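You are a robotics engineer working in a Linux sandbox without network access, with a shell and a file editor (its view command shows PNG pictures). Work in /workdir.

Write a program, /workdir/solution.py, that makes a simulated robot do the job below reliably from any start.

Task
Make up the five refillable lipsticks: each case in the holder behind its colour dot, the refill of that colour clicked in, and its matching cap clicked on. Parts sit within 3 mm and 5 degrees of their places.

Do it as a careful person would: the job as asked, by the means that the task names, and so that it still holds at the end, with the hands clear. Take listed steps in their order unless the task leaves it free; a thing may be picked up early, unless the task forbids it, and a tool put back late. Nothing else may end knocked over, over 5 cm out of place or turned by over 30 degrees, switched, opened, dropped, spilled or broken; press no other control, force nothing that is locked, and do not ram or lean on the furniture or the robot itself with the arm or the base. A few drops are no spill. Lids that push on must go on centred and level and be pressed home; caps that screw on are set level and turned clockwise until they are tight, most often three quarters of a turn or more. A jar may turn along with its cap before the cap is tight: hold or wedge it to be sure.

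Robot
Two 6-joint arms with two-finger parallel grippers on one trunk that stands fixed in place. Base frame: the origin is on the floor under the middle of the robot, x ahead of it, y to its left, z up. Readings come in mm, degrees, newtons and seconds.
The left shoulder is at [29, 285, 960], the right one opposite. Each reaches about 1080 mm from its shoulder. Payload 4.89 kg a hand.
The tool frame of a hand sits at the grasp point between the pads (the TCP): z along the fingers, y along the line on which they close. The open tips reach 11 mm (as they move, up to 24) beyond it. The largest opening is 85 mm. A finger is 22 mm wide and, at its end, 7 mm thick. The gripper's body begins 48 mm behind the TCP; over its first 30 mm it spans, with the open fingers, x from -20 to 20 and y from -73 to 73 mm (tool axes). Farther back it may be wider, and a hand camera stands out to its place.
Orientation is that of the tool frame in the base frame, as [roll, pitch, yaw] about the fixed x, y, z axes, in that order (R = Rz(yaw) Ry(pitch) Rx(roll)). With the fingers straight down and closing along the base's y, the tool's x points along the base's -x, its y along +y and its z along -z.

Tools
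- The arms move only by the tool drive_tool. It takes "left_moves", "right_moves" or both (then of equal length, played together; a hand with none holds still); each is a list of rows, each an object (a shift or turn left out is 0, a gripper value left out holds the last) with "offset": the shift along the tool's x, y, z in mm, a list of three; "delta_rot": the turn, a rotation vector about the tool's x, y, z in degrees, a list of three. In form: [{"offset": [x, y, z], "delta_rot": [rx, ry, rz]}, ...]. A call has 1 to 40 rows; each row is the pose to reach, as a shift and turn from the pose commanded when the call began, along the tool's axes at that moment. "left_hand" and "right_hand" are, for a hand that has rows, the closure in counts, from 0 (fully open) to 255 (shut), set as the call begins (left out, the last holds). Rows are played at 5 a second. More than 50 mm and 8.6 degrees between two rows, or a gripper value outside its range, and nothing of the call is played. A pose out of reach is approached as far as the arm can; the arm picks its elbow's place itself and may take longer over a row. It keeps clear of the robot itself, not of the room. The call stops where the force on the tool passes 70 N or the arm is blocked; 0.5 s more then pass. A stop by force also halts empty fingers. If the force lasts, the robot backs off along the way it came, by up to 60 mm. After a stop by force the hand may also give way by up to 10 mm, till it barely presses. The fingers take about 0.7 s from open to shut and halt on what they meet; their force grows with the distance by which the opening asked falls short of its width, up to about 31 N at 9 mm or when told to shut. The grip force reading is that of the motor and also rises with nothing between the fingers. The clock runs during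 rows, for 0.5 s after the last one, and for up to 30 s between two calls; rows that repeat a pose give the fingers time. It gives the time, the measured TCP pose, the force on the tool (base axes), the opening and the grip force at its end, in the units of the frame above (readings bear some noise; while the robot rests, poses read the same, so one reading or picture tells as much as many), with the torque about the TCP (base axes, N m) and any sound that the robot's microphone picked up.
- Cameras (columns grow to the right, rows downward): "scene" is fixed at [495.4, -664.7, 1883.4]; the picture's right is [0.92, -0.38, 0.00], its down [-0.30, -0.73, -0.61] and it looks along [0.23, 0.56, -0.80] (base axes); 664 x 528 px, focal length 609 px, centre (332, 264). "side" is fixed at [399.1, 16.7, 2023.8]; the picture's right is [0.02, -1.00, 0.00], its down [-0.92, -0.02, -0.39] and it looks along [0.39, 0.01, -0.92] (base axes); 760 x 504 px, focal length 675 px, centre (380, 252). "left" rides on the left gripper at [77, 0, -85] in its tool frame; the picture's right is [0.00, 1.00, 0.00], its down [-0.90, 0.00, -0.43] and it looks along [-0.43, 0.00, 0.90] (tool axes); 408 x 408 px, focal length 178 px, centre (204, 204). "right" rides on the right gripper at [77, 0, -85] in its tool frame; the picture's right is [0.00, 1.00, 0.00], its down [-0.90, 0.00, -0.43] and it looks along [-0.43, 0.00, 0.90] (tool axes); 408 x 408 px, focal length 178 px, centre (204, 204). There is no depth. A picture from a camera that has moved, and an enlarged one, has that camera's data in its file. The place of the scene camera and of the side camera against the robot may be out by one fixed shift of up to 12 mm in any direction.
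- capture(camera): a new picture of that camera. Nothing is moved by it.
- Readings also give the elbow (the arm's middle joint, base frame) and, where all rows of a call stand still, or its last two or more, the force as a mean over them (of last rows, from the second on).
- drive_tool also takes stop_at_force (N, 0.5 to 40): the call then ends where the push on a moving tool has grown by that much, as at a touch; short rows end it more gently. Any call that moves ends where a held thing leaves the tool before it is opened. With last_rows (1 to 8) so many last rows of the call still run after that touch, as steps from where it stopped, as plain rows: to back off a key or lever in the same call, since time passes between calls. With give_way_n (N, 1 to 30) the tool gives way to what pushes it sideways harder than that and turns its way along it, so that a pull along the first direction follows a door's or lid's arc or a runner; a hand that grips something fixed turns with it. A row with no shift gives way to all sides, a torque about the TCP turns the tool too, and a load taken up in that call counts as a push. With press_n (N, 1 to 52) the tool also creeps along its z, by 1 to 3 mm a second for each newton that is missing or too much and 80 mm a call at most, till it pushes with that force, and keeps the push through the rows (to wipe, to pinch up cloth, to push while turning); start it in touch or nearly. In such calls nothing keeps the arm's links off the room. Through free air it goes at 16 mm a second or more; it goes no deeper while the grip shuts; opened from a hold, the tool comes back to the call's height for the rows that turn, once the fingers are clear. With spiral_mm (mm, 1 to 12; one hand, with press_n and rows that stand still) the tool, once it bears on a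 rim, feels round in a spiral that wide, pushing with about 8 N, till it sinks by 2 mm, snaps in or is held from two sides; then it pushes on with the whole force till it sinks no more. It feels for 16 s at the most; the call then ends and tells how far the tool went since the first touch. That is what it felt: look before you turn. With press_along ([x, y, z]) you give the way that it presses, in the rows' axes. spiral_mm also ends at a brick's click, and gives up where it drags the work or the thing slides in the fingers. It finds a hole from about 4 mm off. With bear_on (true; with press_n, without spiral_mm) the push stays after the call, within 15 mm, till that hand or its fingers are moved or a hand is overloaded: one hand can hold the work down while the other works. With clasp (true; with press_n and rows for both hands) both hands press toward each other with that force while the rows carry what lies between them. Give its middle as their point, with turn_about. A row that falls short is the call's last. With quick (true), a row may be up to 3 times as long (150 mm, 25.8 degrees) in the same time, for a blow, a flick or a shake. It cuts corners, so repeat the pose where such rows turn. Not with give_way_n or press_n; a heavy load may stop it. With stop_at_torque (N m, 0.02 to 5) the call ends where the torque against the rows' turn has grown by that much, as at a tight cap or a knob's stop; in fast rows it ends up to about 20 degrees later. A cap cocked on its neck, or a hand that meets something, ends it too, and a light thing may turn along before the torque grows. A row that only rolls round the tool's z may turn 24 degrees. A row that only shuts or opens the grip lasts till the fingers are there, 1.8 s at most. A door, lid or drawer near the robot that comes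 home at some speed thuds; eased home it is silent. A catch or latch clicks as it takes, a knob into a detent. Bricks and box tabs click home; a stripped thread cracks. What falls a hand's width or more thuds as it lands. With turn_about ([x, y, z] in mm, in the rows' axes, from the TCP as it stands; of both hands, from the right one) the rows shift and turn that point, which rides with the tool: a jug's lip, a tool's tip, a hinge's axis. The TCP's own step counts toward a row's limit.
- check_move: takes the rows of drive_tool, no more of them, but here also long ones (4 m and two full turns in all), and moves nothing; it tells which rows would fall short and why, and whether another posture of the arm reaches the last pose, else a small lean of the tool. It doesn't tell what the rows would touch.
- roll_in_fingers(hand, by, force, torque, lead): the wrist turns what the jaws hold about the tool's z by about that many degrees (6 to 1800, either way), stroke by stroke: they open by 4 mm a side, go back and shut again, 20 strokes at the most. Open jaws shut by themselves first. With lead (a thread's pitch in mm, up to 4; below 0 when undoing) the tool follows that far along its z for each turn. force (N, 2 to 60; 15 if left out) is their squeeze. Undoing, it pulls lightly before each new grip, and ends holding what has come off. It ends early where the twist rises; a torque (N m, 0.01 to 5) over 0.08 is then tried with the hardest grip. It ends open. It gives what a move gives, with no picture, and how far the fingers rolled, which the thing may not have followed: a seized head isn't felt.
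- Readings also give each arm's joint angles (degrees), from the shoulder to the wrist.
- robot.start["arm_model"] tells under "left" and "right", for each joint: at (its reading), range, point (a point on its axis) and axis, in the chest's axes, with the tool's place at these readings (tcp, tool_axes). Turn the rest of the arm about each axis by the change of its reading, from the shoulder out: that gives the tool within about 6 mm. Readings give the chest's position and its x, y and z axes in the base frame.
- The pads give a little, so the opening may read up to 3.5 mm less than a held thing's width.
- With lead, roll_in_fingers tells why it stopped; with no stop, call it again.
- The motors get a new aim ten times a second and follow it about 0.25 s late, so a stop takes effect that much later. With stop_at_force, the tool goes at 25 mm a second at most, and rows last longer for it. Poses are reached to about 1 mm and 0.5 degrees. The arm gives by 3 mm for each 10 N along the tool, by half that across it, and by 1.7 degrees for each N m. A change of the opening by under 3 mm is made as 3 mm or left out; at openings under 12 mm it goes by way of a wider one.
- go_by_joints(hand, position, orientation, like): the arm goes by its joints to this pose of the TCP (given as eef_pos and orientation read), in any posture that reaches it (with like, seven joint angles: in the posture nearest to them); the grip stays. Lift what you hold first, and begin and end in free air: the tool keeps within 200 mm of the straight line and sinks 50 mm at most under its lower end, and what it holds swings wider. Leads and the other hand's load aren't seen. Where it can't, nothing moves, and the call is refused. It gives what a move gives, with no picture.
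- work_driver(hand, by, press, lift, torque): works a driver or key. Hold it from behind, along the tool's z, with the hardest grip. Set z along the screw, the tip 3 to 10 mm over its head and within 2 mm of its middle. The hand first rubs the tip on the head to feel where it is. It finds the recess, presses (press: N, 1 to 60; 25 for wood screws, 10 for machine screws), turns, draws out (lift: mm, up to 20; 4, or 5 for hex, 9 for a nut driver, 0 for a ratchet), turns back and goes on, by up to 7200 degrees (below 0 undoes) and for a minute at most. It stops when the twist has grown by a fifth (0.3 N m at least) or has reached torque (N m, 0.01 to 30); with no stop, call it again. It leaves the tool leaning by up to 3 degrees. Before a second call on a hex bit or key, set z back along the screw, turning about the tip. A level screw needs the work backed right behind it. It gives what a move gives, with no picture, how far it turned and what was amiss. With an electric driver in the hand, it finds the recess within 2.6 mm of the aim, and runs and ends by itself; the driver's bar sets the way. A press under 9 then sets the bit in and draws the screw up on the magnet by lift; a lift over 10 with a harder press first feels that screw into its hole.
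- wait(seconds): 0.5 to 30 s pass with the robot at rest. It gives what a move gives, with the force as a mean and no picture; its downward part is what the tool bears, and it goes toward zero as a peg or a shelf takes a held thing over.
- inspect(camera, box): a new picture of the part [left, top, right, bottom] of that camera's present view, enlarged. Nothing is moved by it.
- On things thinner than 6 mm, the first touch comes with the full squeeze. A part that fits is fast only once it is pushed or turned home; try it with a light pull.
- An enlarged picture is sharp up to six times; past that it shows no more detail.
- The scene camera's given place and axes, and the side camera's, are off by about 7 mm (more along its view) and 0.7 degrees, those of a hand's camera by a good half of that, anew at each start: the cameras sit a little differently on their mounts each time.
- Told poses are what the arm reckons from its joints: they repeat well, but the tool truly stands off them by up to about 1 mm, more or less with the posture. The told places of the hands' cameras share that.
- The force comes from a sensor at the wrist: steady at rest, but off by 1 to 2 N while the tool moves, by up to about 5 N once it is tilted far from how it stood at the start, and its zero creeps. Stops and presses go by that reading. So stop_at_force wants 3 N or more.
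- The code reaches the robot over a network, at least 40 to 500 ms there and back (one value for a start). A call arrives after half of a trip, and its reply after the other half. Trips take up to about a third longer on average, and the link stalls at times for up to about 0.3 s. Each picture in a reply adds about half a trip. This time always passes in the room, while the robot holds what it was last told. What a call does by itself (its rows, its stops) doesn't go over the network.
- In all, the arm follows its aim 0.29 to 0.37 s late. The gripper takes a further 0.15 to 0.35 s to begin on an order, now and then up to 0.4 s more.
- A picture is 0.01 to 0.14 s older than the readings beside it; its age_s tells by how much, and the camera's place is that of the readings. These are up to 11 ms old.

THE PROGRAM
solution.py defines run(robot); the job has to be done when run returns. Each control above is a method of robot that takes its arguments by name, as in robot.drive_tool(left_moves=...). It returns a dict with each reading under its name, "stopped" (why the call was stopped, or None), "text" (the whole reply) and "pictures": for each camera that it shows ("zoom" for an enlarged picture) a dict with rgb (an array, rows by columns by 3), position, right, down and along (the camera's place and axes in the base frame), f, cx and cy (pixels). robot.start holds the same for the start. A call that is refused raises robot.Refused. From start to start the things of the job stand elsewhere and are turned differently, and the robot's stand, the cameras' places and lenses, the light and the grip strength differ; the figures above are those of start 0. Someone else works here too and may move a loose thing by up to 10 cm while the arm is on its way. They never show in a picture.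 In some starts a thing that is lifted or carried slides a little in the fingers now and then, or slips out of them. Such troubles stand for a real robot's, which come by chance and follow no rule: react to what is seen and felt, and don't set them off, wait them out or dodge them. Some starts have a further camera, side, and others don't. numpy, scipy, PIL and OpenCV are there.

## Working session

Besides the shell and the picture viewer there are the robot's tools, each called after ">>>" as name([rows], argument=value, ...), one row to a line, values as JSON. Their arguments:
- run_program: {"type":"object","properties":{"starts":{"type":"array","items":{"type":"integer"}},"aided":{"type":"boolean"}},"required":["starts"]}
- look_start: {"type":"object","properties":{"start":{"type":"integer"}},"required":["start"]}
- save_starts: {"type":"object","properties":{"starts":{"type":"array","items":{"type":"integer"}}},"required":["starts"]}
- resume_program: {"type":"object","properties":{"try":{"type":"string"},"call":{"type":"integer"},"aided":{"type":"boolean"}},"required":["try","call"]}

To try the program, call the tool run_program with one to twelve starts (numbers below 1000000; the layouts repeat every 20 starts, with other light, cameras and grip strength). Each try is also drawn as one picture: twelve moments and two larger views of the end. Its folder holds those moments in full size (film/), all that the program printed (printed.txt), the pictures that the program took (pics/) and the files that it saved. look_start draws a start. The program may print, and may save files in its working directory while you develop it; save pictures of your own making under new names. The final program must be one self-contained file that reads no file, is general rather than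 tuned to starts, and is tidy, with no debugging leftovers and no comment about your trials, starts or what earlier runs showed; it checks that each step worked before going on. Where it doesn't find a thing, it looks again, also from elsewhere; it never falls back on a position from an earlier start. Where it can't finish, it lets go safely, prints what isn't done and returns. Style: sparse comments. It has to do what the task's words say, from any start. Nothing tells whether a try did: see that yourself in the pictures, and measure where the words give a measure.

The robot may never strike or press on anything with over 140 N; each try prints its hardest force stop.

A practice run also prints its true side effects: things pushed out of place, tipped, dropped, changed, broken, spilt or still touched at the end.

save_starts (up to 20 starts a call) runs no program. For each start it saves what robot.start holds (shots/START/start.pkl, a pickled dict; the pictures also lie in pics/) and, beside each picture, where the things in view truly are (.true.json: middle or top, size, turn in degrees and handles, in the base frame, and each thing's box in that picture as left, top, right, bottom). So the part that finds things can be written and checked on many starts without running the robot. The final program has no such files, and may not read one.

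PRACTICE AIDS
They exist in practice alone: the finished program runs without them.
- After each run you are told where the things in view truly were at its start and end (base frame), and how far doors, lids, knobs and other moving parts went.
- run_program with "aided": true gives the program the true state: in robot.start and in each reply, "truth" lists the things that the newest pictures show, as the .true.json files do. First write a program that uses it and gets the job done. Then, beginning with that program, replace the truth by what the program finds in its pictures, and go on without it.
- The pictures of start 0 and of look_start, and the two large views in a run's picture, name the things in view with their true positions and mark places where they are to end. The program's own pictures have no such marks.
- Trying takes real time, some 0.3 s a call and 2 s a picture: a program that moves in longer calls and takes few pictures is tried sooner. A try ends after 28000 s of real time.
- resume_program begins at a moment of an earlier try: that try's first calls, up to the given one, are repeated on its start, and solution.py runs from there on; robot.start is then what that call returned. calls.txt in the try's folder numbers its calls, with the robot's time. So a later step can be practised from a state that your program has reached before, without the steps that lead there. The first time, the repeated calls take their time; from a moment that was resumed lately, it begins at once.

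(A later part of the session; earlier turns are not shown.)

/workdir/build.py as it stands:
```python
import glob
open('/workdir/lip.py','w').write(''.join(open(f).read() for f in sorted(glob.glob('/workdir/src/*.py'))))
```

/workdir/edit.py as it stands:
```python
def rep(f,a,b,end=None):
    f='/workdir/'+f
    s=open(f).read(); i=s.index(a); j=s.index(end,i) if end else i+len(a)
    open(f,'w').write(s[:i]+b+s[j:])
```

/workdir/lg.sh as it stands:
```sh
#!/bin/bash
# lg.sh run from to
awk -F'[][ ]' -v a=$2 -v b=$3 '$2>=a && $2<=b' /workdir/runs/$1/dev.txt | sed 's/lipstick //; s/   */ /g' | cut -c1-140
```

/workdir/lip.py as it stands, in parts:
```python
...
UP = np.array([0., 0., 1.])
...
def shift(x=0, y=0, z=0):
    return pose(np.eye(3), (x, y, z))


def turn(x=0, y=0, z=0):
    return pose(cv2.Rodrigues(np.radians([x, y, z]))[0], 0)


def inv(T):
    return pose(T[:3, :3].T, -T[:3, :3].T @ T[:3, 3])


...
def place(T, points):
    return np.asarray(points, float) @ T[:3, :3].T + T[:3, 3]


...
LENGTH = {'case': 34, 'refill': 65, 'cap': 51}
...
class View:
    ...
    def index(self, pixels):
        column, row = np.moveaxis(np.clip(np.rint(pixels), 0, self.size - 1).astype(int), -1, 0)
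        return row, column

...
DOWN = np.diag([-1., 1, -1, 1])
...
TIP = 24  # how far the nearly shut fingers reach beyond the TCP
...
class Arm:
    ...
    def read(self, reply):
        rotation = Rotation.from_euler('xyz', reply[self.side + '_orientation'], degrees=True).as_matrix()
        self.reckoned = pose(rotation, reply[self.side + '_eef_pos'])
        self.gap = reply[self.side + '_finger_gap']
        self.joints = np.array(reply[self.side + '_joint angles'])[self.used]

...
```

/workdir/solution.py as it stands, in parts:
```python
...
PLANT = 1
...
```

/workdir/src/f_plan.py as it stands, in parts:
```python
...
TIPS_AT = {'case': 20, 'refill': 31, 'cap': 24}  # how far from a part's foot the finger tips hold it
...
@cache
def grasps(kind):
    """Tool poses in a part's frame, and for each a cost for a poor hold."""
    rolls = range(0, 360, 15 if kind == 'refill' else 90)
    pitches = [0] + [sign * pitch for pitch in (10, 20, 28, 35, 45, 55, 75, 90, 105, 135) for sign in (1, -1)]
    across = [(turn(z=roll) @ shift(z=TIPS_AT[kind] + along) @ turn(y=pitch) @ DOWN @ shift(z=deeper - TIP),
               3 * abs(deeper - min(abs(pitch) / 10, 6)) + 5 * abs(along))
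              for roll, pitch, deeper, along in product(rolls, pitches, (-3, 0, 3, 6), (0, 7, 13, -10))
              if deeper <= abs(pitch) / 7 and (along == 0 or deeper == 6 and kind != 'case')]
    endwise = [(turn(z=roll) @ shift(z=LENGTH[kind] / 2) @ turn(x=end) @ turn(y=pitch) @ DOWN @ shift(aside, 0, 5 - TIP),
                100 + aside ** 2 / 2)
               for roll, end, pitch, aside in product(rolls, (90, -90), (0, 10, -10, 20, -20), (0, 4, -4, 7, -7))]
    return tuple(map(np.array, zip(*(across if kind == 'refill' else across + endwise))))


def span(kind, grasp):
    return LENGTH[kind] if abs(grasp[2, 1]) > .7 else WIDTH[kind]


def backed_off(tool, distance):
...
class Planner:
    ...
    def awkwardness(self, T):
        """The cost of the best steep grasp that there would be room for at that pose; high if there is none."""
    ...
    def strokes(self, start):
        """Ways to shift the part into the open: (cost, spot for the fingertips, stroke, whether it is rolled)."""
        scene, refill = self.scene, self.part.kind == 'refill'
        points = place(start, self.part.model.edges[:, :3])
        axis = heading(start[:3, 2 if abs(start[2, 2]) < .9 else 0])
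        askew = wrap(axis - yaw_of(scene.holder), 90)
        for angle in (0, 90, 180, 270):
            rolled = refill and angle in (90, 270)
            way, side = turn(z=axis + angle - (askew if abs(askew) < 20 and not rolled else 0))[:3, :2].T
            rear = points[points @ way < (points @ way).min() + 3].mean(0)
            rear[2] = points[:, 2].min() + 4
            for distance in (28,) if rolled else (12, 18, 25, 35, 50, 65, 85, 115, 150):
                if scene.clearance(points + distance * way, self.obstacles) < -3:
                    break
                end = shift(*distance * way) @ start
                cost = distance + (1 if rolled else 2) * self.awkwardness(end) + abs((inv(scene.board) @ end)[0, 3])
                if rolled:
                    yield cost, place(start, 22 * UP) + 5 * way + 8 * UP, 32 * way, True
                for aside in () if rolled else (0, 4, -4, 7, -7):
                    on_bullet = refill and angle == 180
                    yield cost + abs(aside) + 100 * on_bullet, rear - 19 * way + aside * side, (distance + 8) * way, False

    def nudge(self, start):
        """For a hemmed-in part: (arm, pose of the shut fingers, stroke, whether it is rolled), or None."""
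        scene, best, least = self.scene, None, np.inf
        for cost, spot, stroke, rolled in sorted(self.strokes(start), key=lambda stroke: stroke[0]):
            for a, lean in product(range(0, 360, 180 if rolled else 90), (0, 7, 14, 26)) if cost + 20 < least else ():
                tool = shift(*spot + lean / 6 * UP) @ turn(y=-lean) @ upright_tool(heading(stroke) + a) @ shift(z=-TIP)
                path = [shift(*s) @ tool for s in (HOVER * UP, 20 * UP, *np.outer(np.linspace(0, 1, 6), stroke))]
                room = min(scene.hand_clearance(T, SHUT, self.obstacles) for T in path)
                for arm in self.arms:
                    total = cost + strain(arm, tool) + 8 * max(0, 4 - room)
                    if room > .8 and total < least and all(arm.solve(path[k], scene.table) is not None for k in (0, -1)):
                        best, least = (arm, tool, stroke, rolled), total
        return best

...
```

```bash
cd /workdir && cat > nl.sh <<'EOF'
#!/bin/bash
awk '/PLANT/{p=1} p' runs/$1/dev.txt | grep -E "PLANT|NUDGE|TRUE MOVED|PRINT|MOVE" | grep -v -E "cap|case|lean 0 0" | sed 's/lipstick //; s/   */ /g; s/ refill//; s/\[\([0-9]*\) [0-9]*s\]/\1/; s/TRUE MOVED \w* \[[^]]*\]/ ->/; s/PRINT Trouble: //; s/\.[0-9]*//g' | cut -c1-90
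EOF
chmod +x nl.sh; for s in 1 2 6; do echo == $s; ./nl.sh 022_start$s; done
```

```text
== 1
130 PLANT red 2 39 -56 45 270
139  -> [826, -16, 777] -2 90
159 MOVE red left lean 35 55 yaw 120 1 to [695 130 770] 0
186 PLANT pink 4 160 -21 30 270
195  -> [915, 25, 768] 178 90
203 MOVE pink right lean 35 55 yaw -93 0 to [695 70 770] 0
208 the fingers met something on their way to the pink
220 MOVE pink right lean 35 55 yaw -92 1 to [695 70 770] 0
225 the fingers met something on their way to the pink
237 NUDGE pink left [908 36 801 ] -2 7 [-31 1 0 ] True
241  -> [911, 25, 768] 178 90
245  -> [904, 26, 768] -2 90
249  -> [886, 26, 768] -2 90
257 MOVE pink right lean 35 55 yaw -92 1 to [695 70 770] 0
285 PLANT orange 3 11 -69 62 180
294  -> [765, -30, 804] -90 90
301 NUDGE orange right [816 -28 824] 0 0 [-33 -0 -0 ] False
304  -> [738, -30, 804] -90 90
312 MOVE orange right lean 45 45 yaw -1 -30 to [695 10 770] 0
339 PLANT purple 1 -39 -16 45 270
348  -> [717, 21, 777] -1 90
356 NUDGE purple left [713 31 809] -1 0 [-31 0 0 ] True
360  -> [713, 21, 777] -1 90
364  -> [706, 21, 777] -1 90
368  -> [689, 21, 777] 179 90
376 MOVE purple left lean 35 55 yaw -90 0 to [695 10 770] 0
402 PLANT brown 0 0 -133 45 180
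405 the brown is no longer where it was
== 2
131 PLANT red 4 104 -5 30 90
139  -> [922, -35, 768] -5 90
147 MOVE red left lean 15 0 yaw -95 -60 to [760 -9 775] 90
154  -> [936, -36, 768] 175 90
154 the red was not gripped
166 MOVE red right lean 15 0 yaw -95 -60 to [760 51 775] 90
172  -> [944, -37, 768] 174 90
172 the red was not gripped
183 NUDGE red right [933 -88 787] -0 7 [ 0 20 0 ] False
186  -> [943, -24, 768] 176 90
194 MOVE red right lean 15 0 yaw -95 -60 to [760 51 775] 90
199  -> [979, -28, 768] -6 90
200 the red was not gripped
211 MOVE red right lean 21 15 yaw -86 -60 to [760 51 775] 90
213 the red is no longer where it was
222 MOVE red right lean 21 15 yaw -89 -60 to [760 51 775] 90
226 the fingers met something on their way to the red
245 NUDGE red right [960 -37 800] -11 26 [-31 6 0 ] True
249  -> [977, -27, 768] -6 90
253  -> [974, -27, 768] -6 90
263 MOVE red right lean 21 15 yaw -95 -60 to [760 51 775] 90
267 the fingers met something on their way to the red
272 PLANT pink 3 12 23 62 180
280  -> [817, 8, 804] -91 90
288 NUDGE pink left [863 9 823] -90 7 [-33 0 0 ] False
291  -> [789, 8, 804] -91 90
299 MOVE pink left lean 35 55 yaw -2 90 to [744 19 767] 0
325 PLANT orange 2 39 -76 45 270
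334  -> [847, -76, 777] 180 90
341 NUDGE orange right [850 -66 807 ] -0 0 [32 -0 0 ] True
345  -> [850, -76, 777] 180 90
349  -> [858, -76, 777] 180 90
353  -> [875, -76, 777] 0 90
361 MOVE orange right lean 35 55 yaw -91 0 to [743 -41 767] 0
387 PLANT purple 0 -9 -137 45 180
395  -> [798, -148, 777] -89 90
402 NUDGE purple right [ 847 -145 795] 89 0 [-73 0 0 ] False
405  -> [730, -150, 777] -89 90
413 MOVE purple right lean 45 45 yaw 1 -30 to [ 743 -101 767] 0
439 PLANT brown 1 -39 38 45 90
448  -> [769, 20, 777] 0 90
455 NUDGE brown left [763 9 807] -0 0 [-32 0 0 ] True
459  -> [766, 20, 777] 0 90
463  -> [759, 21, 777] 0 90
464  -> [756, 21, 777] 0 90
467  -> [741, 21, 777] 180 90
475 MOVE brown left lean 35 55 yaw 89 0 to [743 -41 767] 0
506 MOVE red right lean 21 15 yaw -93 -60 to [760 51 775] 90
517  -> [746, 81, 777] 31 90
518 MOVE red left lean 35 55 yaw 120 -15 to [744 79 767] 0
== 6
116 PLANT red 1 -39 -76 45 90
124  -> [765, 13, 777] 0 90
131 NUDGE red left [760 1 809] -0 0 [-32 0 0 ] True
135  -> [762, 13, 777] 0 90
136  -> [759, 13, 777] 0 90
139  -> [751, 13, 777] 180 90
143  -> [736, 13, 777] 180 90
151 MOVE red left lean 35 55 yaw 89 0 to [745 119 770] 0
177 PLANT pink 3 5 -69 62 180
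186  -> [810, 20, 804] -90 90
194 NUDGE pink left [860 19 824] -0 0 [-26 0 0 ] False
197  -> [790, 20, 804] -90 90
205 MOVE pink left lean 45 45 yaw 0 -90 to [745 119 770] 0
231 PLANT orange 2 39 23 45 270
240  -> [981, 95, 768] -11 90
248 MOVE orange left lean 15 0 yaw 79 60 to [761 147 778] 90
252 the fingers met something on their way to the orange
263 MOVE orange left lean 21 15 yaw 74 -60 to [761 91 778] 90
267 the fingers met something on their way to the orange
278 NUDGE orange left [979 144 790] -0 14 [ -0 -20 -0] False
281  -> [982, 83, 768] -10 90
301 MOVE orange left lean 21 15 yaw 66 -60 to [761 91 778] 90
303 the orange is no longer where it was
326 MOVE orange left lean 15 0 yaw 79 60 to [761 147 778] 90
331 the fingers met something on their way to the orange
```

```bash
cd /workdir && for s in 14 16; do echo == $s; ./nl.sh 022_start$s | uniq -f1; done; grep -h -B3 -A1 "case was not gripped" runs/022_start{1,2}/dev.txt | cut -c1-150
```

```text
== 14
120 PLANT red 1 -39 8 45 270
128  -> [787, -102, 777] 0 90
135 MOVE red right lean 35 55 yaw -90 0 to [795 -80 767] 0
147 MOVE red right lean 10 10 yaw 15 15 to [863 -18 792] 0
161 PLANT pink 4 104 -83 30 270
169  -> [971, -172, 768] -3 90
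176 NUDGE pink right [ 967 -162 799] -2 26 [31 -1 0 ] True
180  -> [976, -172, 768] -3 90
184  -> [983, -173, 768] -3 90
188  -> [1001, -174, 768] 177 90
196 MOVE pink right lean 15 0 yaw 87 -60 to [ 811 -108 775] 90
202 the pink was not gripped
213 MOVE pink right lean 15 0 yaw 87 -60 to [ 811 -108 775] 90
218  -> [1004, -174, 768] 177 90
219  -> [1010, -174, 768] 177 90
219 the pink was not gripped
230 NUDGE pink right [ 996 -163 799] -2 26 [-31 1 0 ] True
234  -> [1005, -174, 768] 177 90
235  -> [1002, -174, 768] 177 90
238  -> [995, -173, 768] -3 90
242  -> [979, -172, 768] -3 90
250 MOVE pink right lean 15 0 yaw 87 -60 to [ 811 -108 775] 90
262 MOVE pink right lean 35 55 yaw 120 15 to [795 -80 767] 0
289 PLANT orange 0 8 -129 45 180
297  -> [853, -238, 777] -89 90
304 NUDGE orange right [ 904 -243 795 ] 89 0 [-73 0 0 ] False
307  -> [787, -238, 777] -89 90
315 MOVE orange right lean 35 55 yaw 1 -90 to [ 795 -140 767] 0
341 PLANT purple 2 39 -3 45 270
349  -> [896, -120, 777] -180 90
356 NUDGE purple right [ 899 -109 808 ] 0 7 [32 0 0 ] True
360  -> [899, -120, 777] -180 90
364  -> [907, -120, 777] 0 90
368  -> [921, -120, 777] 0 90
376 NUDGE purple right [918 -69 795] -0 7 [ -0 -33 -0 ] False
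379  -> [920, -146, 777] 1 90
387 MOVE purple right lean 15 15 yaw 90 -60 to [ 811 -168 775] 90
399 MOVE purple right lean 35 55 yaw 120 0 to [ 795 -140 767] 0
426 PLANT brown 3 -2 -23 62 180
434  -> [852, -132, 804] -89 90
441 NUDGE brown right [ 802 -132 823 ] -0 7 [33 -0 0 ] False
444  -> [882, -132, 804] -88 89
464 MOVE brown right lean 35 55 yaw -90 0 to [ 795 -200 767] 0
== 16
132 PLANT red 2 39 -13 45 270
140  -> [895, -85, 777] 178 90
147 NUDGE red right [895 -76 808] -1 7 [31 -0 0 ] True
151  -> [899, -85, 777] 178 90
155  -> [905, -86, 777] 178 90
156  -> [902, -85, 777] 178 90
159  -> [917, -86, 777] -2 90
167 NUDGE red right [913 -36 796] -0 7 [ -0 -33 -0 ] False
170  -> [916, -114, 777] -1 90
178 MOVE red right lean 15 15 yaw 90 -60 to [810 1 776] 90
190 MOVE red right lean 35 55 yaw 120 0 to [793 29 768] 0
218 PLANT pink 1 -39 15 45 90
226  -> [817, -43, 777] 0 90
234 NUDGE pink right [811 -54 808] 0 0 [-32 -0 0 ] True
238  -> [814, -43, 777] 0 90
242  -> [805, -44, 777] 0 90
246  -> [789, -44, 777] -180 90
267 MOVE pink right lean 35 55 yaw 120 0 to [793 -31 768] 0
280 MOVE pink right lean 10 10 yaw 15 15 to [861 -15 792] 0
294 PLANT orange 3 4 -23 62 180
302  -> [860, -83, 804] -89 90
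309 NUDGE orange right [906 -82 823] -0 7 [-26 0 0 ] False
312  -> [838, -83, 804] -90 90
320 MOVE orange right lean 45 45 yaw 2 -60 to [793 -91 768] 0
331  -> [793, -93, 801] -91 0
352 PLANT purple 0 5 -135 45 180
360  -> [863, -197, 777] 90 90
367 NUDGE purple right [ 911 -195 796] 89 0 [-73 0 0 ] False
370  -> [794, -198, 777] 91 90
378 MOVE purple right lean 35 55 yaw 1 -90 to [ 793 -151 768] 0
404 PLANT brown 4 104 16 30 270
412  -> [983, -34, 768] 178 90
413  -> [964, -33, 768] 180 90
419 no way was found to take the remaining parts
[77 166s] refind orange case 55.15 [ 0.49 -0.01 -0.25] [-0.01 -0.02  0.59]
[78 168s]       TRUE MOVED orange lipstick case [31. -1.  0.] [748.0, 414.0, 786.0] -82.0 0
[80 176s] gripped orange case 0.0 [ 0.29 -0.46 -0.15]
[81 177s] PRINT Trouble: the orange case was not gripped
[88 189s] STOCK 2 real call 88
--
[93 181s]       TRUE MOVED purple lipstick case [22. 53.  0.] [789.0, 256.0, 786.0] -66.0 0
[94 187s]       TRUE MOVED purple lipstick case [3. 8. 0.] [792.0, 264.0, 786.0] -64.0 0
[95 188s] gripped purple case 0.0 [-0.04  0.11  0.09]
[96 190s] PRINT Trouble: the purple case was not gripped
[103 199s] STOCK 2 real call 103
```

```bash
cd /workdir && python3 - <<'EOF'
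from edit import rep
s=open('src/f_plan.py').read()
a=s.index("@cache\ndef grasps("); b=s.index("def span(")
s=s[:a]+'''@cache
def grasps(kind):
    """Tool poses in a part's frame, and for each a cost for a poor hold."""
    rolls, found = range(0, 360, 15 if kind == 'refill' else 90), []
    pitches = [0] + [sign * pitch for pitch in (10, 20, 28, 35, 45, 55, 75, 90, 105, 135) for sign in (1, -1)]
    for roll, pitch, deeper, along in product(rolls, pitches, (-3, 0, 1.5, 3, 6), (0, 7, 13, -10)):
        bite = deeper * abs(np.sin(np.radians(pitch))) + 11 * abs(np.cos(np.radians(pitch)))  # of the pads past the axis
        if deeper <= abs(pitch) / 7 and (along == 0 or deeper == 6 and kind != 'case') and (kind != 'refill' or bite > 1.4):
            tool = turn(z=roll) @ shift(z=TIPS_AT[kind] + along) @ turn(y=pitch) @ DOWN @ shift(z=deeper - TIP)
            found.append((tool, 3 * abs(deeper - min(abs(pitch) / 10, 6)) + 5 * abs(along)))
    if kind != 'refill':
        for roll, end, pitch, aside in product(rolls, (90, -90), (0, 10, -10, 20, -20), (0, 4, -4, 7, -7)):
            tool = turn(z=roll) @ shift(z=LENGTH[kind] / 2) @ turn(x=end) @ turn(y=pitch) @ DOWN @ shift(aside, 0, 5 - TIP)
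            found.append((tool, 100 + aside ** 2 / 2))
    return tuple(map(np.array, zip(*found)))


'''+s[b:]
open('src/f_plan.py','w').write(s)
rep('src/f_plan.py', """                cost = distance + (1 if rolled else 2) * self.awkwardness(end) + abs((inv(scene.board) @ end)[0, 3])
                if rolled:
                    yield cost, place(start, 22 * UP) + 5 * way + 8 * UP, 32 * way, True
                for aside in () if rolled else (0, 4, -4, 7, -7):
                    on_bullet = refill and angle == 180
                    yield cost + abs(aside) + 100 * on_bullet, rear - 19 * way + aside * side, (distance + 8) * way, False
""", """                awkward, outward = self.awkwardness(end), abs((inv(scene.board) @ end)[0, 3])
                if rolled:
                    yield awkward + outward, place(start, 22 * UP) + 5 * way + 8 * UP, 32 * way, True
                    break
                cost = 2 * awkward + outward + distance + 100 * (refill and angle == 180)  # spare the bullet
                for aside in (0, 4, -4, 7, -7):
                    yield cost + abs(aside), rear - 19 * way + aside * side, (distance + 8) * way, False
""")
rep('src/f_plan.py', "(0, 7, 14, 26))", "(0, 7, 14, 26, 38))")
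EOF
python3 build.py; (python3 t19.py 021_start13 4 18,19,20,21 > v/o1.txt 2>&1; python3 t19.py 021_start3 4 18,19,20,21 >> v/o1.txt 2>&1 ) & python3 t19.py 021_start16 4 10,11,18,19,20,21; wait; cat v/o1.txt; ./lg.sh 022_start16 419 419; ./lg.sh 022_start6 275 304 | grep -E "STOCK|found|refind orange"
```

```text
board [855.38 -61.05 767.88]
0 refill 38 0 0 90 | roll right yaw 0 lean 7 [32.  0.  0.] room 1.0 14s
1 refill 38 60 0 270 | push left yaw 0 lean 7 [  0. -20.   0.] room 1.6 16s
2 refill -103 -40 -9 90 | roll right yaw 0 lean 0 [-32.  -0.   0.] room 6.7 9s
3 refill 103 -40 -9 90 | roll right yaw 0 lean 26 [32.  0.  0.] room 6.2 11s
4 refill 130 -40 -9 90 | staged right span 16 lean 15 side 0.26 crowd 32 along 31 below 1 ->90 3s
5 refill 163 -40 -9 90 | roll right yaw 0 lean 26 [-32.  -0.   0.] room 10.5 8s
board [755.49  40.51 769.09]
0 refill -103 -40 -9 90 | roll right yaw 0 lean 0 [-32.  -0.   0.] room 6.7 9s
1 refill 103 -40 -9 90 | roll right yaw 0 lean 7 [32.  0.  0.] room 6.5 11s
2 refill 130 -40 -9 90 | staged left span 16 lean 35 side 0.00 crowd 0 along 33 below -2 ->0 0s
3 refill 163 -40 -9 90 | staged left span 16 lean 35 side 0.00 crowd 0 along 33 below -2 ->0 0s
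board [805.39 -60.74 768.11]
0 refill -103 -40 -9 90 | roll right yaw -0 lean 0 [-32.   0.   0.] room 6.7 8s
1 refill 103 -40 -9 90 | roll right yaw -0 lean 7 [32. -0.  0.] room 6.5 11s
2 refill 130 -40 -9 90 | staged right span 16 lean 15 side 0.26 crowd 32 along 31 below 1 ->90 2s
3 refill 163 -40 -9 90 | staged right span 16 lean 15 side 0.26 crowd 32 along 31 below 1 ->90 2s
[419 1018s] STOCK 12 real call 419
[419 1018s] found brown refill [963.2 -34.3 766.8] 90 1 0.0 1.26
[419 1018s] PRINT Trouble: no way was found to take the remaining parts
[278 590s] STOCK 8 real call 278
[278 590s] found orange refill [980.8 93.8 769. ] 90 1 0.0 1.08
[289 621s] STOCK 9 real call 289
[295 636s] STOCK 10 real call 295
[301 649s] STOCK 11 real call 301
[301 649s] found orange refill [976.7 82.8 768.9] 90 0.55 0.0 0.6
[303 662s] refind orange refill -31.79 [ 1.86 -0.2 -0.03] [-0.01 0. 0.95]
```

```bash
cd /workdir && python3 final.py && awk 'length>130{print FILENAME": "FNR": "length}' solution.py && cp solution.py v/sol023.py
```

```text
1563 lines; longest 134
solution.py: 750: 132
solution.py: 893: 134
solution.py: 906: 132
solution.py: 984: 133
solution.py: 1293: 131
```

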